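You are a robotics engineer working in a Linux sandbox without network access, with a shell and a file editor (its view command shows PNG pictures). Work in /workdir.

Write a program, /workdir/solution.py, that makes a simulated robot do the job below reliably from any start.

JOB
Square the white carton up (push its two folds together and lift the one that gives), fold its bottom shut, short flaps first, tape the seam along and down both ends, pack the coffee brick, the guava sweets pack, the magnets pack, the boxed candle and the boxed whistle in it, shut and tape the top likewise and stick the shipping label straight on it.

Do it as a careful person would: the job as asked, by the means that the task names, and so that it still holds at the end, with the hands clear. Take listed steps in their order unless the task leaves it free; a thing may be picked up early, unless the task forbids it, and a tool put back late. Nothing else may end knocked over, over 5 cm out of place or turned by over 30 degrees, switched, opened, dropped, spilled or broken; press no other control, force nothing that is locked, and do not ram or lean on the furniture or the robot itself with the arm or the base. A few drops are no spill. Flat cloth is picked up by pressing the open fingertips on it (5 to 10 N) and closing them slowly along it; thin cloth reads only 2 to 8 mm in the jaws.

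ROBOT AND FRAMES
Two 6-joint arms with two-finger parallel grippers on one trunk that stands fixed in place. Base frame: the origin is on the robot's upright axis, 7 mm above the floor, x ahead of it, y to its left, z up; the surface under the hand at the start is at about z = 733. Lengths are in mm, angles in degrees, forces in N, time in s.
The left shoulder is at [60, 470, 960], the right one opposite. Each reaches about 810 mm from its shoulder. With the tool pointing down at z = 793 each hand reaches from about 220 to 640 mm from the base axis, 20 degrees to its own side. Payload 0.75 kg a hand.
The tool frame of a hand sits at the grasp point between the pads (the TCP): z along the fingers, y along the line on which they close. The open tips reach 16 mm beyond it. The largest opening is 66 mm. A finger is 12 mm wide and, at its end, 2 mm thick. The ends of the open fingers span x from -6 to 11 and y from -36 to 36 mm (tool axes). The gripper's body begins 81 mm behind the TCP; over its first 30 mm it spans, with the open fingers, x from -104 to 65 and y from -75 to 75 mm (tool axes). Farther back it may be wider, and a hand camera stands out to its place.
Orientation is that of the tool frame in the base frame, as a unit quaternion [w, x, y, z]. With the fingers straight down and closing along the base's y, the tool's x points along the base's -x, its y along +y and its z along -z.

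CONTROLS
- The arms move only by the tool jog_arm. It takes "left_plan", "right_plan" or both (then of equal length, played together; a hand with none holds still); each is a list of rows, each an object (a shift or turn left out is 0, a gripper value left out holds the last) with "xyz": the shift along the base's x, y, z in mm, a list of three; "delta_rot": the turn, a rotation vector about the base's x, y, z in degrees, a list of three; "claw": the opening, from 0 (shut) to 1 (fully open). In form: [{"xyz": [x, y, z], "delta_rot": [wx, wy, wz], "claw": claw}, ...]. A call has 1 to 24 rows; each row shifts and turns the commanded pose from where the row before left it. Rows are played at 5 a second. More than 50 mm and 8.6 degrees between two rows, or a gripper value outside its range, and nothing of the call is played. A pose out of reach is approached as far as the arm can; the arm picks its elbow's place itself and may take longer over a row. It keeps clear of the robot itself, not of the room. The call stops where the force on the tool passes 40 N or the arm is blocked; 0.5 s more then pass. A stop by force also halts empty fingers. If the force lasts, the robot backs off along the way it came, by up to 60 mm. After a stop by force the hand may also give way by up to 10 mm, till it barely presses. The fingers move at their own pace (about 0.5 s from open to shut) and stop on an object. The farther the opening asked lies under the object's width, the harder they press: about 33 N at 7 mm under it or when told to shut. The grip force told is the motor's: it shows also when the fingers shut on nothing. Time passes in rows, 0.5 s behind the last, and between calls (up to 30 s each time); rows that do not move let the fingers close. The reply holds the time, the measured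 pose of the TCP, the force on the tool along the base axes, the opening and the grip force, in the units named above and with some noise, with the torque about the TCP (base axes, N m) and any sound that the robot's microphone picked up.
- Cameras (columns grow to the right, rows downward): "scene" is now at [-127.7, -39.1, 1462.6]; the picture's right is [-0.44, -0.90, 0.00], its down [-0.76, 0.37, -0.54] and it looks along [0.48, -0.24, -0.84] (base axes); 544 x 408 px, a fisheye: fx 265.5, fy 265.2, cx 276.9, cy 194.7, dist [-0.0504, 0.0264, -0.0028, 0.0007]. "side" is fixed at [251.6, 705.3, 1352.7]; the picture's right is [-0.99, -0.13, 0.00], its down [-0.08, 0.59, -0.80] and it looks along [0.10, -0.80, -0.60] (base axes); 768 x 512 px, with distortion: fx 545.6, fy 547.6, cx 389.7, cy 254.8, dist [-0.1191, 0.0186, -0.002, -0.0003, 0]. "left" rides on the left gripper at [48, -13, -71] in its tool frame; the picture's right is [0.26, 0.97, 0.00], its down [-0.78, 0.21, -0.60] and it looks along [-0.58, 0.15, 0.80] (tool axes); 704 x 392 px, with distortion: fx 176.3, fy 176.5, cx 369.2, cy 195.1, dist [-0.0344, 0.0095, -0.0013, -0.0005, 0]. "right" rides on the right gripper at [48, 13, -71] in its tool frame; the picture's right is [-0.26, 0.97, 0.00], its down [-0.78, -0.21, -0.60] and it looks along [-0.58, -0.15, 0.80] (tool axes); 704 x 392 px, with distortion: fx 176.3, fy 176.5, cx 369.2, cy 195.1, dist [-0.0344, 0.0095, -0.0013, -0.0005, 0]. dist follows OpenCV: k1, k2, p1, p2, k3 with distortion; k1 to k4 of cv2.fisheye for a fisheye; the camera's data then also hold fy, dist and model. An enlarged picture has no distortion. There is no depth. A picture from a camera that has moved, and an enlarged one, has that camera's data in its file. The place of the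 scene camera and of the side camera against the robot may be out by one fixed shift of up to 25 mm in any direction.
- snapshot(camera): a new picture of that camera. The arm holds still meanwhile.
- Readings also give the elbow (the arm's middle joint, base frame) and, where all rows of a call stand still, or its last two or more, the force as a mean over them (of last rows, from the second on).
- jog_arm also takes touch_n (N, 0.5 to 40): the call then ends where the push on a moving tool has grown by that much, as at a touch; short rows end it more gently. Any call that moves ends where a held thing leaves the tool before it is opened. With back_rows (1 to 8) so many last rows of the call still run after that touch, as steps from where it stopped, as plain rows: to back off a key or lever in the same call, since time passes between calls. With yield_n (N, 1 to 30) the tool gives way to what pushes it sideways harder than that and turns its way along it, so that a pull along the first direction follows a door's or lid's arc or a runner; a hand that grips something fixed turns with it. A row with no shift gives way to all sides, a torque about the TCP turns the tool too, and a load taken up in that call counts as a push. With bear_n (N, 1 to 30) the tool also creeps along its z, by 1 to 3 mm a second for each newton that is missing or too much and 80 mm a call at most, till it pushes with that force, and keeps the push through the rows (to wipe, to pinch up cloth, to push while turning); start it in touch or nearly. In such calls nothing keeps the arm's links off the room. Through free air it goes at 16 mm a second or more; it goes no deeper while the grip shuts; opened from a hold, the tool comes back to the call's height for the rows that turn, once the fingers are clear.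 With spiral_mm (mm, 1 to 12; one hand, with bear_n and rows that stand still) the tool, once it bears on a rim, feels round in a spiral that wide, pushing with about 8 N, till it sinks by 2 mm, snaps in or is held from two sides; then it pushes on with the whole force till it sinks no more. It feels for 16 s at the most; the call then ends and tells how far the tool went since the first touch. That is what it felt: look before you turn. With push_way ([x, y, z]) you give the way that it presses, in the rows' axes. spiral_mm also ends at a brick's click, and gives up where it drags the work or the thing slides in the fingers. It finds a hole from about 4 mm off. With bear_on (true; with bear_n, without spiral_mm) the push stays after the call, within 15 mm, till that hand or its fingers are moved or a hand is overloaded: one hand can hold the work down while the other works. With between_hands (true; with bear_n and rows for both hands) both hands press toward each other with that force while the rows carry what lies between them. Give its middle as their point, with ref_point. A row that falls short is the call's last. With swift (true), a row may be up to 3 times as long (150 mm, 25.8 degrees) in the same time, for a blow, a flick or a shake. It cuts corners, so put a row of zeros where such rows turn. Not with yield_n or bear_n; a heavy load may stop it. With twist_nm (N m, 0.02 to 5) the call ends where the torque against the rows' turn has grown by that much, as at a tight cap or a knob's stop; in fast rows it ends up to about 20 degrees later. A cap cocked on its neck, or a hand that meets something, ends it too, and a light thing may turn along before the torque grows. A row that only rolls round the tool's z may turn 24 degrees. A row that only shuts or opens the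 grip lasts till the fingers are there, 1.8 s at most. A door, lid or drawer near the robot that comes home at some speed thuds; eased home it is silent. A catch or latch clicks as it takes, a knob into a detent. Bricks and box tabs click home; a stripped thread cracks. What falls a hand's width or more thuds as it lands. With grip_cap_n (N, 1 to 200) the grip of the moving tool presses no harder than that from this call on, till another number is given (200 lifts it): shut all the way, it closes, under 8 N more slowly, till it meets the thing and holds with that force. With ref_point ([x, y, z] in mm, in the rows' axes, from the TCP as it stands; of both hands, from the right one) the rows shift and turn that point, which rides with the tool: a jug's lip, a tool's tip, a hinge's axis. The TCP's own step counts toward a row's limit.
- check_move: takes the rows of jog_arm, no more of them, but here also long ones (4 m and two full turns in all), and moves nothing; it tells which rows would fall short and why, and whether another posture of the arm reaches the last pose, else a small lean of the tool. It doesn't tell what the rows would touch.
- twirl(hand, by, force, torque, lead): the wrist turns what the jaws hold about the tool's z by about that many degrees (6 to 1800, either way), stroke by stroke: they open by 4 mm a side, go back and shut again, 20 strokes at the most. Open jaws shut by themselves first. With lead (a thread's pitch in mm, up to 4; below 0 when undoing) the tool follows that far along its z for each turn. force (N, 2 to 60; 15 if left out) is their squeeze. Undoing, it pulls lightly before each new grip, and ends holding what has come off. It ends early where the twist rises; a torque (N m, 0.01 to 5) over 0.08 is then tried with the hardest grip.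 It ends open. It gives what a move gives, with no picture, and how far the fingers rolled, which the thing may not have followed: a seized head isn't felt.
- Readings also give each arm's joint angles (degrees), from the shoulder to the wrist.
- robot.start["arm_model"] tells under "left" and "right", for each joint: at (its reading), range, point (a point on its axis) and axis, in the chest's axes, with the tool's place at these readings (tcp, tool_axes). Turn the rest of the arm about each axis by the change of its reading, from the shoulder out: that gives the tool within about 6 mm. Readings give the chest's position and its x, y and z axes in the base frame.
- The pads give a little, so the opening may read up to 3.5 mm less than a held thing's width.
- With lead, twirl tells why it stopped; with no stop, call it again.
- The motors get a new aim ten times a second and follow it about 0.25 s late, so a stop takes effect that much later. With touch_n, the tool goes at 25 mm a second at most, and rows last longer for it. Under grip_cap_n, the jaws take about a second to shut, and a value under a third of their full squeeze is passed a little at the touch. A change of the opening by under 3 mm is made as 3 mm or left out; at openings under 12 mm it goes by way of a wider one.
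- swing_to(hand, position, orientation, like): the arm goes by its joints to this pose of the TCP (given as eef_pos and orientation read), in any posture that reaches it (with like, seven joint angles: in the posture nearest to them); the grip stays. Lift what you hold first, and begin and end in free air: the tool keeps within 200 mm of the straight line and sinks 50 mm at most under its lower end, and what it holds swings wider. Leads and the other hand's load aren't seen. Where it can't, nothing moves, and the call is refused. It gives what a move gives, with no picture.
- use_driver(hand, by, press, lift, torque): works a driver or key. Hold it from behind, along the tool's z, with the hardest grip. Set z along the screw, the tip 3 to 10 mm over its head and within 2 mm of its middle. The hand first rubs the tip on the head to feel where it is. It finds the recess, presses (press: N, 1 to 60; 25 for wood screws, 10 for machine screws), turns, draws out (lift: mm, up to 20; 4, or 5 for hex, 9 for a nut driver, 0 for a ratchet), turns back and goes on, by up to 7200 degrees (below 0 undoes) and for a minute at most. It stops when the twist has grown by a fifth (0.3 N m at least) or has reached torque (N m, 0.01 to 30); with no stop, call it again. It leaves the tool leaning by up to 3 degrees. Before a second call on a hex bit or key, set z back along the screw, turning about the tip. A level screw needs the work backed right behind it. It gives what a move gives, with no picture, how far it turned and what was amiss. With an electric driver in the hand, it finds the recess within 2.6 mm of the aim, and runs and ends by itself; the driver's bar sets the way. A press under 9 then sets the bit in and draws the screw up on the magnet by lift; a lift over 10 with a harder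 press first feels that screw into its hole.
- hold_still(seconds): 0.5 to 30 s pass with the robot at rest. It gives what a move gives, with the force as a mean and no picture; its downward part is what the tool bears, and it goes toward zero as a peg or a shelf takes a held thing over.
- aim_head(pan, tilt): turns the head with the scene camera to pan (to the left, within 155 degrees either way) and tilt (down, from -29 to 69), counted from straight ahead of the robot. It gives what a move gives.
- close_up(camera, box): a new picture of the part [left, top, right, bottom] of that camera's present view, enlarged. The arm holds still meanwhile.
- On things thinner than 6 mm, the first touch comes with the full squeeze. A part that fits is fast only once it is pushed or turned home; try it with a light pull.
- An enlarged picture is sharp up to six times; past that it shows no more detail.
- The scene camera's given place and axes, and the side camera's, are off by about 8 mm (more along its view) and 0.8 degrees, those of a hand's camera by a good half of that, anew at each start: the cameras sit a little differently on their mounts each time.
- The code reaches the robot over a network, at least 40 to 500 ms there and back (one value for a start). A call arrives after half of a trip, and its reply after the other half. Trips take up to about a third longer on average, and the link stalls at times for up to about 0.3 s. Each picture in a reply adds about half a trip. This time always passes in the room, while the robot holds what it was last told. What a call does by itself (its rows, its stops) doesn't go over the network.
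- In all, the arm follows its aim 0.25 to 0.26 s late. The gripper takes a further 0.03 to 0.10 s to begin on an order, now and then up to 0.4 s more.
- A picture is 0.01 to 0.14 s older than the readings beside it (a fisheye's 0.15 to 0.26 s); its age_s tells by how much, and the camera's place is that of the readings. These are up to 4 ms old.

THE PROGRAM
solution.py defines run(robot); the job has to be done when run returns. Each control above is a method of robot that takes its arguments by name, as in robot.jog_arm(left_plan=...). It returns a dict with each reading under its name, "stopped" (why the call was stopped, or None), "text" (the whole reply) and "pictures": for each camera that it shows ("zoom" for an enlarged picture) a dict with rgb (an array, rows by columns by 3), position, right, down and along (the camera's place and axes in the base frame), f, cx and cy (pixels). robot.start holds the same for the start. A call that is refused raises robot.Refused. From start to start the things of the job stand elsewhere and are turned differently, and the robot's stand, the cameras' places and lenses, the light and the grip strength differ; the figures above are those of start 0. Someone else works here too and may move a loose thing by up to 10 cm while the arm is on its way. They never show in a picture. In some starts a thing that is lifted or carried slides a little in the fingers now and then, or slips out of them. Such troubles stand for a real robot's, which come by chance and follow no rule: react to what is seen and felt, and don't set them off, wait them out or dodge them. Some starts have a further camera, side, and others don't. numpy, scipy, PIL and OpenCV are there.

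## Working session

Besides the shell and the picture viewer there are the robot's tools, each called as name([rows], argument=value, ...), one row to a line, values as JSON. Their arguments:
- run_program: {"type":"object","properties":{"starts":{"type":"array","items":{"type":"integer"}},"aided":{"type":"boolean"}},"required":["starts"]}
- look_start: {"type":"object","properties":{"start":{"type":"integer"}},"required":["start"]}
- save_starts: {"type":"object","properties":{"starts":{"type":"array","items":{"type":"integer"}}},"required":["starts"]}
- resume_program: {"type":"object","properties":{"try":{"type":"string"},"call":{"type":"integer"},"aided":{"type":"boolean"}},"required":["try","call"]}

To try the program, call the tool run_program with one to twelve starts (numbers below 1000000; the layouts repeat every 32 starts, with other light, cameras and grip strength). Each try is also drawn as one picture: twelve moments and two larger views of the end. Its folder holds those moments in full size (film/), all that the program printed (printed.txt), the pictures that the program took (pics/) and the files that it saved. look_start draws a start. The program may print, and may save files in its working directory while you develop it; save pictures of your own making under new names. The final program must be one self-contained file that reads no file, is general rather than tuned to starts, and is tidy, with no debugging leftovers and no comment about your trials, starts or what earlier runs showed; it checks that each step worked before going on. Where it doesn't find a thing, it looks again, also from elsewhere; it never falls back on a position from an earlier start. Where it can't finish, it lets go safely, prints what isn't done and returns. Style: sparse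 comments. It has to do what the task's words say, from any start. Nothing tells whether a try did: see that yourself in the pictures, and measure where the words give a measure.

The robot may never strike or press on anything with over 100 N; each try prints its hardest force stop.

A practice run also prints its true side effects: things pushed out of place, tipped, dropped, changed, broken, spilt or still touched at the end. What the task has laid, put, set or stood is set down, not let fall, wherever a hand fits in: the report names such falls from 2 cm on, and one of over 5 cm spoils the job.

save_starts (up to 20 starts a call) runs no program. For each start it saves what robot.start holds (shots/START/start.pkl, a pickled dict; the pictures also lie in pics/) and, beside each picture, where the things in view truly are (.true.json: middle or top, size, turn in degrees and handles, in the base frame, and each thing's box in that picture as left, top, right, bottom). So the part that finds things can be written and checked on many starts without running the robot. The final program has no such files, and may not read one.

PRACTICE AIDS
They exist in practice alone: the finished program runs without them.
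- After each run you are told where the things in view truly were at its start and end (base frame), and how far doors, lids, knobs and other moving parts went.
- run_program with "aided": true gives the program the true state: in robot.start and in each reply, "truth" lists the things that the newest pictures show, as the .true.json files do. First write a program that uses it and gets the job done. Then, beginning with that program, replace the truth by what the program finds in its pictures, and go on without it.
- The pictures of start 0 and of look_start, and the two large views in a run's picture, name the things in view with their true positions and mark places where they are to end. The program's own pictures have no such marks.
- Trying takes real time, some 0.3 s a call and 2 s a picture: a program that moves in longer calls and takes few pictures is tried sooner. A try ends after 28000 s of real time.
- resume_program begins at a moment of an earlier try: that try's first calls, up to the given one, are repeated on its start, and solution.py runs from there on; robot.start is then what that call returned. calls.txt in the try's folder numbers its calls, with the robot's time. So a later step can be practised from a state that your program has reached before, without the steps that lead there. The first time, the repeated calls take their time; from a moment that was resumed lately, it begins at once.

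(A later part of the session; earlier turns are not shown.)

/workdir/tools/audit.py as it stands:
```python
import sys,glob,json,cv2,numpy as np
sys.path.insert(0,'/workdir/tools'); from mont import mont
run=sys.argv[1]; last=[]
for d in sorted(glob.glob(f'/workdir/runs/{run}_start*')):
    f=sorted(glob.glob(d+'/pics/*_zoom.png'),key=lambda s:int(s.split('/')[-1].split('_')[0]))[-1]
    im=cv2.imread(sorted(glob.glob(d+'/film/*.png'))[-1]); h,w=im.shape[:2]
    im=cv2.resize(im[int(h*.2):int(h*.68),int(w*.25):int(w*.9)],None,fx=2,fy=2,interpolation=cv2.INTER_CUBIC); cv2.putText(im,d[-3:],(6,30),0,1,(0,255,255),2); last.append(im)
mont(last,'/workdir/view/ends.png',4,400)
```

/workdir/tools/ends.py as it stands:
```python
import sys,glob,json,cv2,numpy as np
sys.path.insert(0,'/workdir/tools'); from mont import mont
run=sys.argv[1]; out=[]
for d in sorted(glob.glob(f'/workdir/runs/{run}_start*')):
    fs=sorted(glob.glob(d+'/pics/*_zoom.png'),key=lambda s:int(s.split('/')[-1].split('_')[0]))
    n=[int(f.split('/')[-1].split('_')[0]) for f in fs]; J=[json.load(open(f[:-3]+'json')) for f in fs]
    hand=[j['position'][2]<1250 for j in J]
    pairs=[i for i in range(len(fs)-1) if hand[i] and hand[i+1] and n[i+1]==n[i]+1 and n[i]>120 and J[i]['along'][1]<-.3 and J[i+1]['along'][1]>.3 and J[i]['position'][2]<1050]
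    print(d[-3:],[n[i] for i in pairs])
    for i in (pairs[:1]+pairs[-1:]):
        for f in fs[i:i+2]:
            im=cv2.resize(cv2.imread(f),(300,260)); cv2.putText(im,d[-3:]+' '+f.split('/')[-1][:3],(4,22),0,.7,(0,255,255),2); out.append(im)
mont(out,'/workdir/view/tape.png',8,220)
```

run_program(starts=[240,241,242,243,244,245,246,247,248,249,250,251])

```text
start 240: the program ran to its end; ended at 1233 s after 621 calls; force stops 0; side effects: none; picture: runs/139_start240/film.png
truly, at the start (base frame, mm): white carton middle [356.0, 0.0, 752.0], turned -87.0 degrees; coffee brick middle [325.0, 249.0, 768.0], turned -72.0 degrees; white carton inside top [311.0, -2.0, 838.0], turned -87.0 degrees; guava sweets pack middle [450.0, 283.0, 765.0], turned 82.0 degrees; magnets pack middle [537.0, 198.0, 762.0], turned 13.0 degrees; boxed candle middle [595.0, 311.0, 769.0], turned 126.0 degrees; boxed whistle middle [626.0, 46.0, 767.0], turned -38.0 degrees; shipping label middle [585.0, -303.0, 825.0], turned -97.0 degrees; white carton left wall middle [354.0, 35.0, 758.0], turned to 2.0 degrees (shut 90.0, open 0.0); white carton back wall middle [363.0, -170.0, 761.0], turned to 178.0 degrees (shut 90.0, open 0.0); white carton front bottom flap middle [262.0, -4.0, 752.0], turned to 0.0 degrees (shut 90.0, open 0.0); white carton left bottom flap middle [264.0, 31.0, 758.0], turned to 0.0 degrees (shut 90.0, open 0.0); white carton front top flap middle [449.0, 4.0, 752.0], turned to 0.0 degrees (shut 90.0, open 0.0); white carton left top flap middle [444.0, 39.0, 758.0], turned to 0.0 degrees (shut 90.0, open 0.0); white carton back bottom flap middle [270.0, -174.0, 761.0], turned to 0.0 degrees (shut 90.0, open 0.0); white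 carton back top flap middle [457.0, -165.0, 761.0], turned to 0.0 degrees (shut 90.0, open 0.0)
truly, at the end (base frame, mm): white carton middle [449.0, -49.0, 802.0], turned -72.0 degrees; coffee brick middle [386.0, -13.0, 775.0], turned 108.0 degrees; white carton inside top [367.0, -76.0, 758.0], turned -72.0 degrees; guava sweets pack middle [418.0, -118.0, 772.0], turned 106.0 degrees; magnets pack middle [384.0, -17.0, 805.0], turned -73.0 degrees; boxed candle middle [316.0, -39.0, 776.0], turned -73.0 degrees; boxed whistle middle [346.0, -129.0, 774.0], turned -71.0 degrees; shipping label middle [330.0, -90.0, 855.0], turned 18.0 degrees; red tape gun middle [477.0, -463.0, 779.0], turned 5.0 degrees; white carton right top flap middle [391.0, -154.0, 849.0], turned to 89.9 degrees (shut 90.0, open 0.0); white carton right wall middle [406.0, -194.0, 802.0], turned to 88.0 degrees (shut 90.0, open 0.0)
truly, parts that move: white carton left wall turns from 90 (shut) to 0 (open) degrees: 2 at the start, 2 to 93.8 on the way, 88 at the end; white carton back wall turns from 90 (shut) to 0 (open) degrees: 178 at the start, 86.2 to 178 on the way, 92 at the end; white carton front bottom flap turns from 90 (shut) to 0 (open) degrees: 0 at the start, -2.5 to 90.3 on the way, 90 at the end; white carton left bottom flap turns from 90 (shut) to 0 (open) degrees: 0 at the start, 0 to 93.9 on the way, 89.7 at the end; white carton front top flap turns from 90 (shut) to 0 (open) degrees: 0 at the start, -1.5 to 90.3 on the way, 90.1 at the end; white carton left top flap turns from 90 (shut) to 0 (open) degrees: 0 at the start, 0 to 90.5 on the way, 89.9 at the end; white carton back bottom flap turns from 90 (shut) to 0 (open) degrees: 0 at the start, -1.5 to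 90.3 on the way, 90 at the end; white carton back top flap turns from 90 (shut) to 0 (open) degrees: 0 at the start, -0.4 to 90.3 on the way, 90.2 at the end

start 241: the program ran to its end; ended at 1261 s after 601 calls; force stops 0; side effects: none; picture: runs/139_start241/film.png
truly, at the start (base frame, mm): white carton middle [360.0, 6.0, 737.0], turned -86.0 degrees; coffee brick middle [354.0, 302.0, 753.0], turned -94.0 degrees; white carton inside top [315.0, 3.0, 824.0], turned -86.0 degrees; guava sweets pack middle [429.0, 219.0, 750.0], turned -113.0 degrees; magnets pack middle [564.0, 157.0, 747.0], turned 87.0 degrees; boxed candle middle [565.0, 302.0, 754.0], turned -95.0 degrees; boxed whistle middle [592.0, 28.0, 752.0], turned 121.0 degrees; shipping label middle [558.0, -275.0, 810.0], turned -82.0 degrees; white carton back wall middle [370.0, -164.0, 747.0], turned to 178.0 degrees (shut 90.0, open 0.0); white carton back bottom flap middle [277.0, -170.0, 747.0], turned to 0.0 degrees (shut 90.0, open 0.0); white carton back top flap middle [464.0, -158.0, 747.0], turned to 0.0 degrees (shut 90.0, open 0.0); white carton front bottom flap middle [266.0, 0.0, 737.0], turned to 0.0 degrees (shut 90.0, open 0.0); white carton left wall middle [358.0, 41.0, 744.0], turned to 2.0 degrees (shut 90.0, open 0.0); white carton left bottom flap middle [268.0, 35.0, 744.0], turned to 0.0 degrees (shut 90.0, open 0.0); white carton front top flap middle [453.0, 11.0, 737.0], turned to 0.0 degrees (shut 90.0, open 0.0); white carton left top flap middle [447.0, 46.0, 744.0], turned to 0.0 degrees (shut 90.0, open 0.0)
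truly, at the end (base frame, mm): white carton middle [431.0, -51.0, 788.0], turned -72.0 degrees; coffee brick middle [360.0, -11.0, 760.0], turned 108.0 degrees; white carton inside top [349.0, -78.0, 743.0], turned -72.0 degrees; guava sweets pack middle [395.0, -119.0, 757.0], turned -73.0 degrees; magnets pack middle [360.0, -16.0, 790.0], turned -73.0 degrees; boxed candle middle [292.0, -37.0, 761.0], turned 106.0 degrees; boxed whistle middle [325.0, -127.0, 759.0], turned 121.0 degrees; shipping label middle [314.0, -93.0, 840.0], turned 18.0 degrees; red tape gun middle [376.0, -466.0, 764.0], turned 7.0 degrees; white carton right top flap middle [373.0, -157.0, 834.0], turned to 90.0 degrees (shut 90.0, open 0.0); white carton right wall middle [388.0, -197.0, 788.0], turned to 87.7 degrees (shut 90.0, open 0.0)
truly, parts that move: white carton back wall turns from 90 (shut) to 0 (open) degrees: 178 at the start, 84.4 to 178 on the way, 92.3 at the end; white carton back bottom flap turns from 90 (shut) to 0 (open) degrees: 0 at the start, -1 to 90.3 on the way, 90 at the end; white carton back top flap turns from 90 (shut) to 0 (open) degrees: 0 at the start, 0 to 90.3 on the way, 90.2 at the end; white carton front bottom flap turns from 90 (shut) to 0 (open) degrees: 0 at the start, -2.3 to 90.3 on the way, 90 at the end; white carton left wall turns from 90 (shut) to 0 (open) degrees: 2 at the start, 2 to 95.6 on the way, 87.7 at the end; white carton left bottom flap turns from 90 (shut) to 0 (open) degrees: 0 at the start, 0 to 94.2 on the way, 89.7 at the end; white carton front top flap turns from 90 (shut) to 0 (open) degrees: 0 at the start, -2 to 90.3 on the way, 90.2 at the end; white carton left top flap turns from 90 (shut) to 0 (open) degrees: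 0 at the start, 0 to 95.9 on the way, 89.9 at the end

start 242: the program ran to its end; ended at 1275 s after 623 calls; force stops 0; side effects: none; picture: runs/139_start242/film.png
truly, at the start (base frame, mm): white carton middle [432.0, 31.0, 751.0], turned -105.0 degrees; coffee brick middle [331.0, 232.0, 767.0], turned -75.0 degrees; white carton inside top [389.0, 42.0, 837.0], turned -105.0 degrees; guava sweets pack middle [440.0, 255.0, 764.0], turned -36.0 degrees; magnets pack middle [611.0, 369.0, 761.0], turned -166.0 degrees; boxed candle middle [541.0, 236.0, 768.0], turned 93.0 degrees; boxed whistle middle [656.0, 101.0, 766.0], turned -35.0 degrees; shipping label middle [645.0, -156.0, 824.0], turned -94.0 degrees; white carton back bottom flap middle [298.0, -109.0, 761.0], turned to 0.0 degrees (shut 90.0, open 0.0); white carton right bottom flap middle [293.0, -144.0, 754.0], turned to -0.0 degrees (shut 90.0, open 0.0); white carton back wall middle [389.0, -134.0, 761.0], turned to 178.0 degrees (shut 90.0, open 0.0); white carton right wall middle [380.0, -168.0, 754.0], turned to 2.0 degrees (shut 90.0, open 0.0); white carton front bottom flap middle [342.0, 55.0, 751.0], turned to 0.0 degrees (shut 90.0, open 0.0); white carton left bottom flap middle [355.0, 88.0, 758.0], turned to 0.0 degrees (shut 90.0, open 0.0); white carton back top flap middle [479.0, -158.0, 761.0], turned to 0.0 degrees (shut 90.0, open 0.0); white carton left wall middle [442.0, 64.0, 758.0], turned to 2.0 degrees (shut 90.0, open 0.0)
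truly, at the end (base frame, mm): white carton middle [458.0, 39.0, 801.0], turned -71.0 degrees; coffee brick middle [392.0, 75.0, 774.0], turned 109.0 degrees; white carton inside top [376.0, 12.0, 757.0], turned -71.0 degrees; guava sweets pack middle [431.0, -31.0, 771.0], turned 109.0 degrees; magnets pack middle [392.0, 73.0, 804.0], turned -71.0 degrees; boxed candle middle [328.0, 51.0, 775.0], turned -72.0 degrees; boxed whistle middle [356.0, -39.0, 773.0], turned -66.0 degrees; shipping label middle [342.0, -6.0, 854.0], turned 19.0 degrees; red tape gun middle [547.0, -439.0, 778.0], turned -5.0 degrees
truly, parts that move: white carton back bottom flap turns from 90 (shut) to 0 (open) degrees: 0 at the start, -1.1 to 90.3 on the way, 90 at the end; white carton right bottom flap turns from 90 (shut) to 0 (open) degrees: -0 at the start, -0 to 121.3 on the way, 89.7 at the end; white carton back wall turns from 90 (shut) to 0 (open) degrees: 178 at the start, 85.8 to 178 on the way, 92.3 at the end; white carton right wall turns from 90 (shut) to 0 (open) degrees: 2 at the start, 2 to 94.2 on the way, 87.7 at the end; white carton front bottom flap turns from 90 (shut) to 0 (open) degrees: 0 at the start, -1.9 to 90.3 on the way, 90 at the end; white carton left bottom flap turns from 90 (shut) to 0 (open) degrees: 0 at the start, 0 to 93.8 on the way, 89.7 at the end; white carton back top flap turns from 90 (shut) to 0 (open) degrees: 0 at the start, -0.7 to 90.3 on the way, 90.2 at the end; white carton left wall turns from 90 (shut) to 0 (open) degrees: 2 at the start, 2 to 94.2 on the way, 87.7 at the end

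start 243: the program ran to its end; ended at 1272 s after 603 calls; force stops 0; side effects: none; picture: runs/139_start243/film.png
truly, at the start (base frame, mm): white carton middle [434.0, 76.0, 744.0], turned -78.0 degrees; coffee brick middle [260.0, 247.0, 760.0], turned -95.0 degrees; white carton inside top [390.0, 67.0, 831.0], turned -78.0 degrees; guava sweets pack middle [376.0, 397.0, 757.0], turned 126.0 degrees; magnets pack middle [559.0, 414.0, 754.0], turned 133.0 degrees; boxed candle middle [474.0, 308.0, 761.0], turned 11.0 degrees; boxed whistle middle [365.0, 279.0, 759.0], turned -151.0 degrees; shipping label middle [674.0, -162.0, 818.0], turned -71.0 degrees; white carton back bottom flap middle [378.0, -110.0, 754.0], turned to 0.0 degrees (shut 90.0, open 0.0); white carton front bottom flap middle [342.0, 56.0, 744.0], turned to 0.0 degrees (shut 90.0, open 0.0); white carton left bottom flap middle [338.0, 91.0, 751.0], turned to 0.0 degrees (shut 90.0, open 0.0); white carton back wall middle [470.0, -90.0, 754.0], turned to 178.0 degrees (shut 90.0, open 0.0); white carton left wall middle [426.0, 110.0, 751.0], turned to 2.0 degrees (shut 90.0, open 0.0); white carton back top flap middle [561.0, -70.0, 754.0], turned to 0.0 degrees (shut 90.0, open 0.0); white carton front top flap middle [525.0, 96.0, 744.0], turned to 0.0 degrees (shut 90.0, open 0.0); white carton left top flap middle [514.0, 129.0, 751.0], turned to 0.0 degrees (shut 90.0, open 0.0)
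truly, at the end (base frame, mm): white carton middle [429.0, 33.0, 795.0], turned -76.0 degrees; coffee brick middle [366.0, 75.0, 767.0], turned 106.0 degrees; white carton inside top [345.0, 12.0, 750.0], turned -76.0 degrees; guava sweets pack middle [396.0, -36.0, 764.0], turned -77.0 degrees; magnets pack middle [364.0, 73.0, 797.0], turned 110.0 degrees; boxed candle middle [296.0, 52.0, 768.0], turned -76.0 degrees; boxed whistle middle [319.0, -35.0, 766.0], turned -71.0 degrees; shipping label middle [309.0, -1.0, 847.0], turned 14.0 degrees; red tape gun middle [434.0, -351.0, 771.0], turned 17.0 degrees
truly, parts that move: white carton back bottom flap turns from 90 (shut) to 0 (open) degrees: 0 at the start, -1.3 to 90.3 on the way, 90 at the end; white carton front bottom flap turns from 90 (shut) to 0 (open) degrees: 0 at the start, -2.1 to 90.3 on the way, 90 at the end; white carton left bottom flap turns from 90 (shut) to 0 (open) degrees: 0 at the start, 0 to 92.4 on the way, 89.7 at the end; white carton back wall turns from 90 (shut) to 0 (open) degrees: 178 at the start, 81.6 to 178 on the way, 92.3 at the end; white carton left wall turns from 90 (shut) to 0 (open) degrees: 2 at the start, 2 to 98.4 on the way, 87.7 at the end; white carton back top flap turns from 90 (shut) to 0 (open) degrees: 0 at the start, -0.6 to 90.3 on the way, 90.2 at the end; white carton front top flap turns from 90 (shut) to 0 (open) degrees: 0 at the start, -1.3 to 90.3 on the way, 90.2 at the end; white carton left top flap turns from 90 (shut) to 0 (open) degrees: 0 at the start, -0.7 to 94.4 on the way, 89.9 at the end

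start 244: the program ran to its end; ended at 1209 s after 603 calls; force stops 0; side effects: none; picture: runs/139_start244/film.png
truly, at the start (base frame, mm): white carton middle [378.0, 31.0, 741.0], turned -87.0 degrees; coffee brick middle [221.0, 313.0, 757.0], turned -93.0 degrees; white carton inside top [333.0, 28.0, 828.0], turned -87.0 degrees; guava sweets pack middle [391.0, 402.0, 754.0], turned 105.0 degrees; magnets pack middle [347.0, 297.0, 751.0], turned -7.0 degrees; boxed candle middle [566.0, 318.0, 758.0], turned -45.0 degrees; boxed whistle middle [580.0, 218.0, 756.0], turned -71.0 degrees; shipping label middle [600.0, -158.0, 814.0], turned -68.0 degrees; white carton front bottom flap middle [284.0, 26.0, 741.0], turned to 0.0 degrees (shut 90.0, open 0.0); white carton left bottom flap middle [286.0, 61.0, 748.0], turned to 0.0 degrees (shut 90.0, open 0.0); white carton back bottom flap middle [293.0, -144.0, 751.0], turned to 0.0 degrees (shut 90.0, open 0.0); white carton left wall middle [376.0, 66.0, 748.0], turned to 2.0 degrees (shut 90.0, open 0.0); white carton back wall middle [387.0, -139.0, 751.0], turned to 178.0 degrees (shut 90.0, open 0.0); white carton left top flap middle [466.0, 71.0, 748.0], turned to 0.0 degrees (shut 90.0, open 0.0); white carton front top flap middle [472.0, 36.0, 741.0], turned to 0.0 degrees (shut 90.0, open 0.0); white carton back top flap middle [481.0, -134.0, 751.0], turned to 0.0 degrees (shut 90.0, open 0.0)
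truly, at the end (base frame, mm): white carton middle [442.0, 16.0, 792.0], turned -70.0 degrees; coffee brick middle [379.0, 50.0, 764.0], turned 109.0 degrees; white carton inside top [361.0, -14.0, 747.0], turned -70.0 degrees; guava sweets pack middle [415.0, -56.0, 761.0], turned -71.0 degrees; magnets pack middle [374.0, 47.0, 794.0], turned -70.0 degrees; boxed candle middle [308.0, 24.0, 765.0], turned 110.0 degrees; boxed whistle middle [343.0, -66.0, 763.0], turned -70.0 degrees; shipping label middle [327.0, -30.0, 844.0], turned 20.0 degrees; red tape gun middle [492.0, -354.0, 768.0], turned -6.0 degrees
truly, parts that move: white carton front bottom flap turns from 90 (shut) to 0 (open) degrees: 0 at the start, -2.4 to 90.3 on the way, 90 at the end; white carton left bottom flap turns from 90 (shut) to 0 (open) degrees: 0 at the start, 0 to 94.2 on the way, 89.7 at the end; white carton back bottom flap turns from 90 (shut) to 0 (open) degrees: 0 at the start, -1.5 to 90.3 on the way, 90 at the end; white carton left wall turns from 90 (shut) to 0 (open) degrees: 2 at the start, 2 to 95.4 on the way, 87.9 at the end; white carton back wall turns from 90 (shut) to 0 (open) degrees: 178 at the start, 84.6 to 178 on the way, 92.1 at the end; white carton left top flap turns from 90 (shut) to 0 (open) degrees: 0 at the start, 0 to 94.3 on the way, 90 at the end; white carton front top flap turns from 90 (shut) to 0 (open) degrees: 0 at the start, -2.5 to 90.3 on the way, 90.2 at the end; white carton back top flap turns from 90 (shut) to 0 (open) degrees: 0 at the start, -0.6 to 90.3 on the way, 90.2 at the end

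start 245: the program ran to its end; ended at 2278 s after 1067 calls; force stops 0; side effects: none; picture: runs/139_start245/film.png
truly, at the start (base frame, mm): white carton middle [391.0, 68.0, 733.0], turned -98.0 degrees; coffee brick middle [323.0, 245.0, 749.0], turned 175.0 degrees; white carton inside top [347.0, 75.0, 819.0], turned -98.0 degrees; guava sweets pack middle [274.0, 395.0, 746.0], turned -53.0 degrees; magnets pack middle [401.0, 388.0, 743.0], turned 34.0 degrees; boxed candle middle [526.0, 245.0, 750.0], turned 12.0 degrees; boxed whistle middle [583.0, 33.0, 748.0], turned -5.0 degrees; shipping label middle [589.0, -177.0, 806.0], turned -127.0 degrees; red tape gun middle [417.0, -395.0, 760.0], turned 2.0 degrees; white carton left wall middle [396.0, 103.0, 739.0], turned to 2.0 degrees (shut 90.0, open 0.0); white carton left bottom flap middle [307.0, 116.0, 739.0], turned to 0.0 degrees (shut 90.0, open 0.0); white carton left top flap middle [485.0, 89.0, 739.0], turned to 0.0 degrees (shut 90.0, open 0.0); white carton front bottom flap middle [298.0, 82.0, 733.0], turned to 0.0 degrees (shut 90.0, open 0.0)
truly, at the end (base frame, mm): white carton middle [421.0, 155.0, 783.0], turned -70.0 degrees; coffee brick middle [362.0, 197.0, 756.0], turned 114.0 degrees; white carton inside top [339.0, 126.0, 739.0], turned -70.0 degrees; guava sweets pack middle [391.0, 86.0, 753.0], turned 108.0 degrees; magnets pack middle [352.0, 190.0, 786.0], turned -71.0 degrees; boxed candle middle [291.0, 170.0, 757.0], turned -72.0 degrees; boxed whistle middle [319.0, 79.0, 755.0], turned -67.0 degrees; shipping label middle [304.0, 110.0, 836.0], turned 20.0 degrees; red tape gun middle [419.0, -397.0, 760.0], turned 2.0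 degrees; white carton left top flap middle [316.0, 198.0, 830.0], turned to 89.9 degrees (shut 90.0, open 0.0); white carton left wall middle [299.0, 238.0, 783.0], turned to 87.7 degrees (shut 90.0, open 0.0)
truly, parts that move: white carton left wall turns from 90 (shut) to 0 (open) degrees: 2 at the start, 2 to 93.5 on the way, 87.7 at the end; white carton left bottom flap turns from 90 (shut) to 0 (open) degrees: 0 at the start, 0 to 93.7 on the way, 89.7 at the end; white carton left top flap turns from 90 (shut) to 0 (open) degrees: 0 at the start, -2.2 to 92.3 on the way, 89.9 at the end; white carton front bottom flap turns from 90 (shut) to 0 (open) degrees: 0 at the start, -2.6 to 90.3 on the way, 90 at the end; white carton right top flap turns from 90 (shut) to 0 (open) degrees: -0 at the start, -3.4 to 122.2 on the way, 89.9 at the end; white carton right wall turns from 90 (shut) to 0 (open) degrees: 2 at the start, 2 to 93.5 on the way, 87.7 at the end; white carton back top flap turns from 90 (shut) to 0 (open) degrees: 0 at the start, -0.9 to 90.3 on the way, 90.2 at the end; white carton back wall turns from 90 (shut) to 0 (open) degrees: 178 at the start, 86.5 to 178 on the way, 92.3 at the end

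start 246: the program ran to its end; ended at 1414 s after 716 calls; force stops 0; side effects: none; picture: runs/139_start246/film.png
truly, at the start (base frame, mm): white carton middle [428.0, -30.0, 747.0], turned -93.0 degrees; coffee brick middle [273.0, 204.0, 763.0], turned -102.0 degrees; white carton inside top [383.0, -27.0, 833.0], turned -93.0 degrees; guava sweets pack middle [392.0, 288.0, 760.0], turned 140.0 degrees; magnets pack middle [436.0, 171.0, 757.0], turned 114.0 degrees; boxed candle middle [539.0, 291.0, 764.0], turned -97.0 degrees; boxed whistle middle [613.0, 75.0, 762.0], turned -148.0 degrees; shipping label middle [666.0, -241.0, 820.0], turned -82.0 degrees; white carton front bottom flap middle [334.0, -25.0, 747.0], turned to 0.0 degrees (shut 90.0, open 0.0); white carton left bottom flap middle [340.0, 10.0, 754.0], turned to 0.0 degrees (shut 90.0, open 0.0); white carton back bottom flap middle [326.0, -195.0, 756.0], turned to 0.0 degrees (shut 90.0, open 0.0); white carton left wall middle [430.0, 6.0, 754.0], turned to 2.0 degrees (shut 90.0, open 0.0); white carton right bottom flap middle [328.0, -230.0, 750.0], turned to -0.0 degrees (shut 90.0, open 0.0); white carton back wall middle [420.0, -199.0, 756.0], turned to 178.0 degrees (shut 90.0, open 0.0); white carton right wall middle [418.0, -235.0, 750.0], turned to 2.0 degrees (shut 90.0, open 0.0); white carton left top flap middle [519.0, 1.0, 754.0], turned to 0.0 degrees (shut 90.0, open 0.0)
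truly, at the end (base frame, mm): white carton middle [452.0, -55.0, 797.0], turned -71.0 degrees; coffee brick middle [387.0, -19.0, 770.0], turned 109.0 degrees; white carton inside top [370.0, -83.0, 753.0], turned -71.0 degrees; guava sweets pack middle [424.0, -129.0, 767.0], turned -72.0 degrees; magnets pack middle [388.0, -20.0, 800.0], turned -70.0 degrees; boxed candle middle [318.0, -45.0, 771.0], turned -72.0 degrees; boxed whistle middle [351.0, -136.0, 769.0], turned -71.0 degrees; shipping label middle [329.0, -101.0, 850.0], turned 19.0 degrees; red tape gun middle [533.0, -443.0, 774.0], turned 9.0 degrees; white carton right top flap middle [395.0, -161.0, 844.0], turned to 89.9 degrees (shut 90.0, open 0.0); white carton right wall middle [410.0, -201.0, 797.0], turned to 87.7 degrees (shut 90.0, open 0.0)
truly, parts that move: white carton front bottom flap turns from 90 (shut) to 0 (open) degrees: 0 at the start, -2.5 to 90.1 on the way, 90 at the end; white carton left bottom flap turns from 90 (shut) to 0 (open) degrees: 0 at the start, 0 to 93.8 on the way, 89.7 at the end; white carton back bottom flap turns from 90 (shut) to 0 (open) degrees: 0 at the start, -1 to 90.3 on the way, 90 at the end; white carton left wall turns from 90 (shut) to 0 (open) degrees: 2 at the start, 2 to 93.8 on the way, 87.7 at the end; white carton right bottom flap turns from 90 (shut) to 0 (open) degrees: -0 at the start, -0 to 122.1 on the way, 89.7 at the end; white carton back wall turns from 90 (shut) to 0 (open) degrees: 178 at the start, 86.2 to 178 on the way, 92.3 at the end; white carton right wall turns from 90 (shut) to 0 (open) degrees: 2 at the start, 2 to 93.8 on the way, 87.7 at the end; white carton left top flap turns from 90 (shut) to 0 (open)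 degrees: 0 at the start, -0.5 to 94.8 on the way, 89.9 at the end

start 247: the program ran to its end; ended at 2044 s after 991 calls; force stops 1, the hardest at 40 N; side effects: none; picture: runs/139_start247/film.png
truly, at the start (base frame, mm): white carton middle [384.0, -21.0, 751.0], turned -101.0 degrees; coffee brick middle [410.0, 253.0, 768.0], turned -165.0 degrees; white carton inside top [340.0, -12.0, 838.0], turned -101.0 degrees; guava sweets pack middle [661.0, 194.0, 765.0], turned -116.0 degrees; magnets pack middle [513.0, 206.0, 762.0], turned 174.0 degrees; boxed candle middle [547.0, -100.0, 769.0], turned 70.0 degrees; boxed whistle middle [467.0, 124.0, 767.0], turned -26.0 degrees; shipping label middle [551.0, -283.0, 825.0], turned -101.0 degrees; white carton back wall middle [351.0, -187.0, 761.0], turned to 178.0 degrees (shut 90.0, open 0.0); white carton back bottom flap middle [259.0, -169.0, 761.0], turned to 0.0 degrees (shut 90.0, open 0.0); white carton back top flap middle [443.0, -205.0, 761.0], turned to 0.0 degrees (shut 90.0, open 0.0); white carton front bottom flap middle [292.0, -2.0, 751.0], turned to 0.0 degrees (shut 90.0, open 0.0); white carton left bottom flap middle [302.0, 31.0, 758.0], turned to 0.0 degrees (shut 90.0, open 0.0); white carton left wall middle [390.0, 14.0, 758.0], turned to 2.0 degrees (shut 90.0, open 0.0); white carton front top flap middle [476.0, -39.0, 751.0], turned to 0.0 degrees (shut 90.0, open 0.0); white carton left top flap middle [479.0, -3.0, 758.0], turned to 0.0 degrees (shut 90.0, open 0.0)
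truly, at the end (base frame, mm): white carton middle [426.0, -16.0, 802.0], turned -68.0 degrees; coffee brick middle [356.0, 22.0, 775.0], turned 113.0 degrees; white carton inside top [346.0, -48.0, 757.0], turned -68.0 degrees; guava sweets pack middle [400.0, -88.0, 772.0], turned 111.0 degrees; magnets pack middle [353.0, 14.0, 805.0], turned 113.0 degrees; boxed candle middle [287.0, -15.0, 776.0], turned 111.0 degrees; boxed whistle middle [333.0, -103.0, 774.0], turned -58.0 degrees; shipping label middle [307.0, -66.0, 855.0], turned 22.0 degrees; red tape gun middle [338.0, -432.0, 779.0], turned -14.0 degrees
truly, parts that move: white carton back wall turns from 90 (shut) to 0 (open) degrees: 178 at the start, 85.6 to 178 on the way, 92 at the end; white carton back bottom flap turns from 90 (shut) to 0 (open) degrees: 0 at the start, -1.3 to 90.3 on the way, 90 at the end; white carton back top flap turns from 90 (shut) to 0 (open) degrees: 0 at the start, -0.6 to 90.3 on the way, 90.2 at the end; white carton front bottom flap turns from 90 (shut) to 0 (open) degrees: 0 at the start, -2.7 to 90.3 on the way, 90 at the end; white carton left bottom flap turns from 90 (shut) to 0 (open) degrees: 0 at the start, 0 to 92.5 on the way, 89.7 at the end; white carton left wall turns from 90 (shut) to 0 (open) degrees: 2 at the start, 2 to 94.4 on the way, 88 at the end; white carton front top flap turns from 90 (shut) to 0 (open) degrees: 0 at the start, -1.8 to 90.3 on the way, 90.1 at the end; white carton left top flap turns from 90 (shut) to 0 (open) degrees: 0 at the start, -1.8 to 93.1 on the way, 89.9 at the end

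start 248: the program ran to its end; ended at 1282 s after 643 calls; force stops 0; side effects: none; picture: runs/139_start248/film.png
truly, at the start (base frame, mm): white carton middle [345.0, 18.0, 749.0], turned -77.0 degrees; coffee brick middle [312.0, 240.0, 765.0], turned -94.0 degrees; white carton inside top [301.0, 8.0, 835.0], turned -77.0 degrees; guava sweets pack middle [528.0, 240.0, 762.0], turned 4.0 degrees; magnets pack middle [571.0, 63.0, 759.0], turned 42.0 degrees; boxed candle middle [348.0, 372.0, 766.0], turned 169.0 degrees; boxed whistle middle [646.0, 153.0, 764.0], turned -101.0 degrees; shipping label middle [645.0, -213.0, 822.0], turned -77.0 degrees; white carton left top flap middle [425.0, 72.0, 756.0], turned to 0.0 degrees (shut 90.0, open 0.0); white carton left wall middle [337.0, 52.0, 756.0], turned to 2.0 degrees (shut 90.0, open 0.0); white carton front bottom flap middle [253.0, -3.0, 749.0], turned to 0.0 degrees (shut 90.0, open 0.0); white carton left bottom flap middle [249.0, 32.0, 756.0], turned to 0.0 degrees (shut 90.0, open 0.0); white carton back bottom flap middle [290.0, -169.0, 759.0], turned to 0.0 degrees (shut 90.0, open 0.0); white carton back wall middle [382.0, -148.0, 759.0], turned to 178.0 degrees (shut 90.0, open 0.0); white carton front top flap middle [436.0, 38.0, 749.0], turned to 0.0 degrees (shut 90.0, open 0.0); white carton back top flap middle [473.0, -128.0, 759.0], turned to 0.0 degrees (shut 90.0, open 0.0)
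truly, at the end (base frame, mm): white carton middle [450.0, -42.0, 799.0], turned -69.0 degrees; coffee brick middle [384.0, -13.0, 772.0], turned 113.0 degrees; white carton inside top [369.0, -73.0, 755.0], turned -69.0 degrees; guava sweets pack middle [420.0, -113.0, 769.0], turned -71.0 degrees; boxed candle middle [317.0, -40.0, 773.0], turned 111.0 degrees; boxed whistle middle [351.0, -130.0, 771.0], turned -60.0 degrees; shipping label middle [331.0, -90.0, 852.0], turned 21.0 degrees; red tape gun middle [473.0, -441.0, 776.0], turned 24.0 degrees; white carton right top flap middle [398.0, -150.0, 846.0], turned to 89.9 degrees (shut 90.0, open 0.0); white carton right wall middle [415.0, -190.0, 799.0], turned to 87.7 degrees (shut 90.0, open 0.0)
truly, parts that move: white carton left top flap turns from 90 (shut) to 0 (open) degrees: 0 at the start, -1.5 to 95.5 on the way, 89.9 at the end; white carton left wall turns from 90 (shut) to 0 (open) degrees: 2 at the start, 2 to 93.9 on the way, 87.7 at the end; white carton front bottom flap turns from 90 (shut) to 0 (open) degrees: 0 at the start, -2.9 to 90.3 on the way, 90 at the end; white carton left bottom flap turns from 90 (shut) to 0 (open) degrees: 0 at the start, 0 to 93.2 on the way, 89.7 at the end; white carton back bottom flap turns from 90 (shut) to 0 (open) degrees: 0 at the start, -1.2 to 90.3 on the way, 90 at the end; white carton back wall turns from 90 (shut) to 0 (open) degrees: 178 at the start, 86.2 to 178 on the way, 92.3 at the end; white carton front top flap turns from 90 (shut) to 0 (open) degrees: 0 at the start, -1.3 to 90.3 on the way, 90.2 at the end; white carton back top flap turns from 90 (shut) to 0 (open) degrees: 0 at the start, 0 to 90.2 on the way, 90.2 at the end

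start 249: the program ran to its end; ended at 1266 s after 613 calls; force stops 0; side effects: none; picture: runs/139_start249/film.png
truly, at the start (base frame, mm): white carton middle [395.0, 13.0, 737.0], turned -90.0 degrees; coffee brick middle [256.0, 289.0, 753.0], turned -104.0 degrees; white carton inside top [351.0, 13.0, 823.0], turned -90.0 degrees; guava sweets pack middle [348.0, 287.0, 750.0], turned -90.0 degrees; magnets pack middle [485.0, 209.0, 747.0], turned 142.0 degrees; boxed candle middle [566.0, 366.0, 754.0], turned -109.0 degrees; boxed whistle middle [623.0, 103.0, 752.0], turned -153.0 degrees; shipping label middle [568.0, -212.0, 810.0], turned -81.0 degrees; white carton back bottom flap middle [301.0, -157.0, 746.0], turned to 0.0 degrees (shut 90.0, open 0.0); white carton back wall middle [395.0, -157.0, 746.0], turned to 178.0 degrees (shut 90.0, open 0.0); white carton front bottom flap middle [301.0, 12.0, 737.0], turned to 0.0 degrees (shut 90.0, open 0.0); white carton left bottom flap middle [305.0, 48.0, 743.0], turned to 0.0 degrees (shut 90.0, open 0.0); white carton left wall middle [395.0, 48.0, 743.0], turned to 2.0 degrees (shut 90.0, open 0.0); white carton back top flap middle [489.0, -157.0, 746.0], turned to 0.0 degrees (shut 90.0, open 0.0); white carton front top flap middle [489.0, 13.0, 737.0], turned to 0.0 degrees (shut 90.0, open 0.0); white carton left top flap middle [485.0, 48.0, 743.0], turned to 0.0 degrees (shut 90.0, open 0.0)
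truly, at the end (base frame, mm): white carton middle [424.0, -44.0, 787.0], turned -68.0 degrees; coffee brick middle [358.0, -16.0, 760.0], turned 112.0 degrees; white carton inside top [344.0, -76.0, 743.0], turned -68.0 degrees; guava sweets pack middle [398.0, -118.0, 757.0], turned -69.0 degrees; magnets pack middle [355.0, -17.0, 790.0], turned 113.0 degrees; boxed candle middle [292.0, -43.0, 761.0], turned 112.0 degrees; boxed whistle middle [328.0, -131.0, 759.0], turned -59.0 degrees; shipping label middle [310.0, -95.0, 840.0], turned 22.0 degrees; red tape gun middle [503.0, -412.0, 764.0], turned -10.0 degrees; white carton right top flap middle [373.0, -153.0, 834.0], turned to 89.9 degrees (shut 90.0, open 0.0); white carton right wall middle [390.0, -192.0, 787.0], turned to 87.7 degrees (shut 90.0, open 0.0)
truly, parts that move: white carton back bottom flap turns from 90 (shut) to 0 (open) degrees: 0 at the start, -1.1 to 90.3 on the way, 90 at the end; white carton back wall turns from 90 (shut) to 0 (open) degrees: 178 at the start, 84.3 to 178 on the way, 92.3 at the end; white carton front bottom flap turns from 90 (shut) to 0 (open) degrees: 0 at the start, -2.6 to 90.3 on the way, 90 at the end; white carton left bottom flap turns from 90 (shut) to 0 (open) degrees: 0 at the start, 0 to 93.3 on the way, 89.7 at the end; white carton left wall turns from 90 (shut) to 0 (open) degrees: 2 at the start, 2 to 95.8 on the way, 87.7 at the end; white carton back top flap turns from 90 (shut) to 0 (open) degrees: 0 at the start, 0 to 90.2 on the way, 90.1 at the end; white carton front top flap turns from 90 (shut) to 0 (open) degrees: 0 at the start, -1.9 to 90.3 on the way, 90.1 at the end; white carton left top flap turns from 90 (shut) to 0 (open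) degrees: 0 at the start, -1.2 to 95.3 on the way, 89.9 at the end

start 250: the program ran to its end; ended at 1392 s after 631 calls; force stops 0; side effects: none; picture: runs/139_start250/film.png
truly, at the start (base frame, mm): white carton middle [328.0, 127.0, 747.0], turned -88.0 degrees; coffee brick middle [263.0, 316.0, 763.0], turned 77.0 degrees; white carton inside top [283.0, 126.0, 833.0], turned -88.0 degrees; guava sweets pack middle [501.0, 290.0, 760.0], turned 170.0 degrees; magnets pack middle [332.0, 463.0, 757.0], turned -79.0 degrees; boxed candle middle [534.0, 440.0, 764.0], turned -81.0 degrees; boxed whistle middle [549.0, 101.0, 762.0], turned -11.0 degrees; shipping label middle [614.0, -105.0, 820.0], turned -82.0 degrees; white carton back wall middle [334.0, -43.0, 756.0], turned to 178.0 degrees (shut 90.0, open 0.0); white carton back top flap middle [428.0, -39.0, 756.0], turned to 0.0 degrees (shut 90.0, open 0.0); white carton back bottom flap middle [240.0, -46.0, 756.0], turned to 0.0 degrees (shut 90.0, open 0.0); white carton front top flap middle [421.0, 131.0, 747.0], turned to 0.0 degrees (shut 90.0, open 0.0); white carton left wall middle [326.0, 162.0, 753.0], turned to 2.0 degrees (shut 90.0, open 0.0); white carton left top flap middle [416.0, 166.0, 753.0], turned to 0.0 degrees (shut 90.0, open 0.0); white carton front bottom flap middle [234.0, 124.0, 747.0], turned to 0.0 degrees (shut 90.0, open 0.0); white carton left bottom flap middle [236.0, 159.0, 753.0], turned to 0.0 degrees (shut 90.0, open 0.0)
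truly, at the end (base frame, mm): white carton middle [421.0, 72.0, 797.0], turned -68.0 degrees; coffee brick middle [351.0, 106.0, 770.0], turned -67.0 degrees; white carton inside top [341.0, 40.0, 753.0], turned -68.0 degrees; guava sweets pack middle [393.0, 1.0, 767.0], turned -69.0 degrees; magnets pack middle [350.0, 104.0, 800.0], turned 112.0 degrees; boxed candle middle [286.0, 78.0, 771.0], turned 111.0 degrees; boxed whistle middle [322.0, -11.0, 769.0], turned -61.0 degrees; shipping label middle [305.0, 18.0, 850.0], turned 22.0 degrees; red tape gun middle [495.0, -349.0, 774.0], turned 39.0 degrees
truly, parts that move: white carton back wall turns from 90 (shut) to 0 (open) degrees: 178 at the start, 87.3 to 178 on the way, 92.3 at the end; white carton back top flap turns from 90 (shut) to 0 (open) degrees: 0 at the start, -0.6 to 90.3 on the way, 90.2 at the end; white carton back bottom flap turns from 90 (shut) to 0 (open) degrees: 0 at the start, -0.5 to 90.3 on the way, 90 at the end; white carton front top flap turns from 90 (shut) to 0 (open) degrees: 0 at the start, -2.3 to 90.3 on the way, 90.2 at the end; white carton left wall turns from 90 (shut) to 0 (open) degrees: 2 at the start, 2 to 92.8 on the way, 87.7 at the end; white carton left top flap turns from 90 (shut) to 0 (open) degrees: 0 at the start, -3.1 to 92.8 on the way, 89.9 at the end; white carton front bottom flap turns from 90 (shut) to 0 (open) degrees: 0 at the start, -2.9 to 90.3 on the way, 90 at the end; white carton left bottom flap turns from 90 (shut) to 0 (open) degrees: 0 at the start, 0 to 94.1 on the way, 89.7 at the end

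start 251: the program ran to its end; ended at 1342 s after 681 calls; force stops 0; side effects: none; picture: runs/139_start251/film.png
truly, at the start (base frame, mm): white carton middle [345.0, -7.0, 734.0], turned -86.0 degrees; coffee brick middle [601.0, 193.0, 750.0], turned -13.0 degrees; white carton inside top [301.0, -10.0, 820.0], turned -86.0 degrees; guava sweets pack middle [640.0, 293.0, 747.0], turned -180.0 degrees; magnets pack middle [625.0, 72.0, 744.0], turned 106.0 degrees; boxed candle middle [338.0, 203.0, 751.0], turned -23.0 degrees; boxed whistle middle [487.0, 201.0, 749.0], turned 85.0 degrees; shipping label middle [581.0, -284.0, 807.0], turned -121.0 degrees; white carton front bottom flap middle [251.0, -13.0, 734.0], turned to 0.0 degrees (shut 90.0, open 0.0); white carton left bottom flap middle [253.0, 22.0, 741.0], turned to 0.0 degrees (shut 90.0, open 0.0); white carton left wall middle [343.0, 28.0, 741.0], turned to 2.0 degrees (shut 90.0, open 0.0); white carton back bottom flap middle [262.0, -183.0, 743.0], turned to 0.0 degrees (shut 90.0, open 0.0); white carton back wall middle [356.0, -177.0, 743.0], turned to 178.0 degrees (shut 90.0, open 0.0); white carton front top flap middle [439.0, -1.0, 734.0], turned to 0.0 degrees (shut 90.0, open 0.0); white carton left top flap middle [433.0, 33.0, 741.0], turned to 0.0 degrees (shut 90.0, open 0.0); white carton back top flap middle [449.0, -171.0, 743.0], turned to 0.0 degrees (shut 90.0, open 0.0)
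truly, at the end (base frame, mm): white carton middle [430.0, 8.0, 784.0], turned -71.0 degrees; coffee brick middle [365.0, 43.0, 757.0], turned 109.0 degrees; white carton inside top [348.0, -20.0, 740.0], turned -71.0 degrees; guava sweets pack middle [400.0, -63.0, 754.0], turned 107.0 degrees; magnets pack middle [366.0, 41.0, 787.0], turned -72.0 degrees; boxed candle middle [296.0, 19.0, 758.0], turned 104.0 degrees; boxed whistle middle [329.0, -72.0, 756.0], turned 114.0 degrees; shipping label middle [314.0, -35.0, 837.0], turned 19.0 degrees; red tape gun middle [399.0, -423.0, 761.0], turned -10.0 degrees
truly, parts that move: white carton front bottom flap turns from 90 (shut) to 0 (open) degrees: 0 at the start, -1.9 to 90.3 on the way, 90 at the end; white carton left bottom flap turns from 90 (shut) to 0 (open) degrees: 0 at the start, 0 to 93.9 on the way, 89.7 at the end; white carton left wall turns from 90 (shut) to 0 (open) degrees: 2 at the start, 2 to 95.2 on the way, 88.5 at the end; white carton back bottom flap turns from 90 (shut) to 0 (open) degrees: 0 at the start, -1.4 to 90.3 on the way, 90 at the end; white carton back wall turns from 90 (shut) to 0 (open) degrees: 178 at the start, 84.8 to 178 on the way, 91.5 at the end; white carton front top flap turns from 90 (shut) to 0 (open) degrees: 0 at the start, -2.1 to 90.3 on the way, 90.2 at the end; white carton left top flap turns from 90 (shut) to 0 (open) degrees: 0 at the start, -0.5 to 91.2 on the way, 90 at the end; white carton back top flap turns from 90 (shut) to 0 (open) degrees: 0 at the start, -0.2 to 90.3 on the way, 90.2 at the end
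```

```bash
cd /workdir; cmp solution.py final_v3.py && cat runs/139_start*/printed.txt | wc -c; python3 tools/audit.py 139; python3 tools/ends.py 139
```

```text
0
240 [276, 619]
241 [290, 607]
242 [293, 616]
243 [303, 593]
244 [284, 597]
245 [302, 665, 775, 904, 1067]
246 [361, 713]
247 [312, 501, 992]
248 [295, 644]
249 [276, 606]
250 [307, 626]
251 [317, 682]
```

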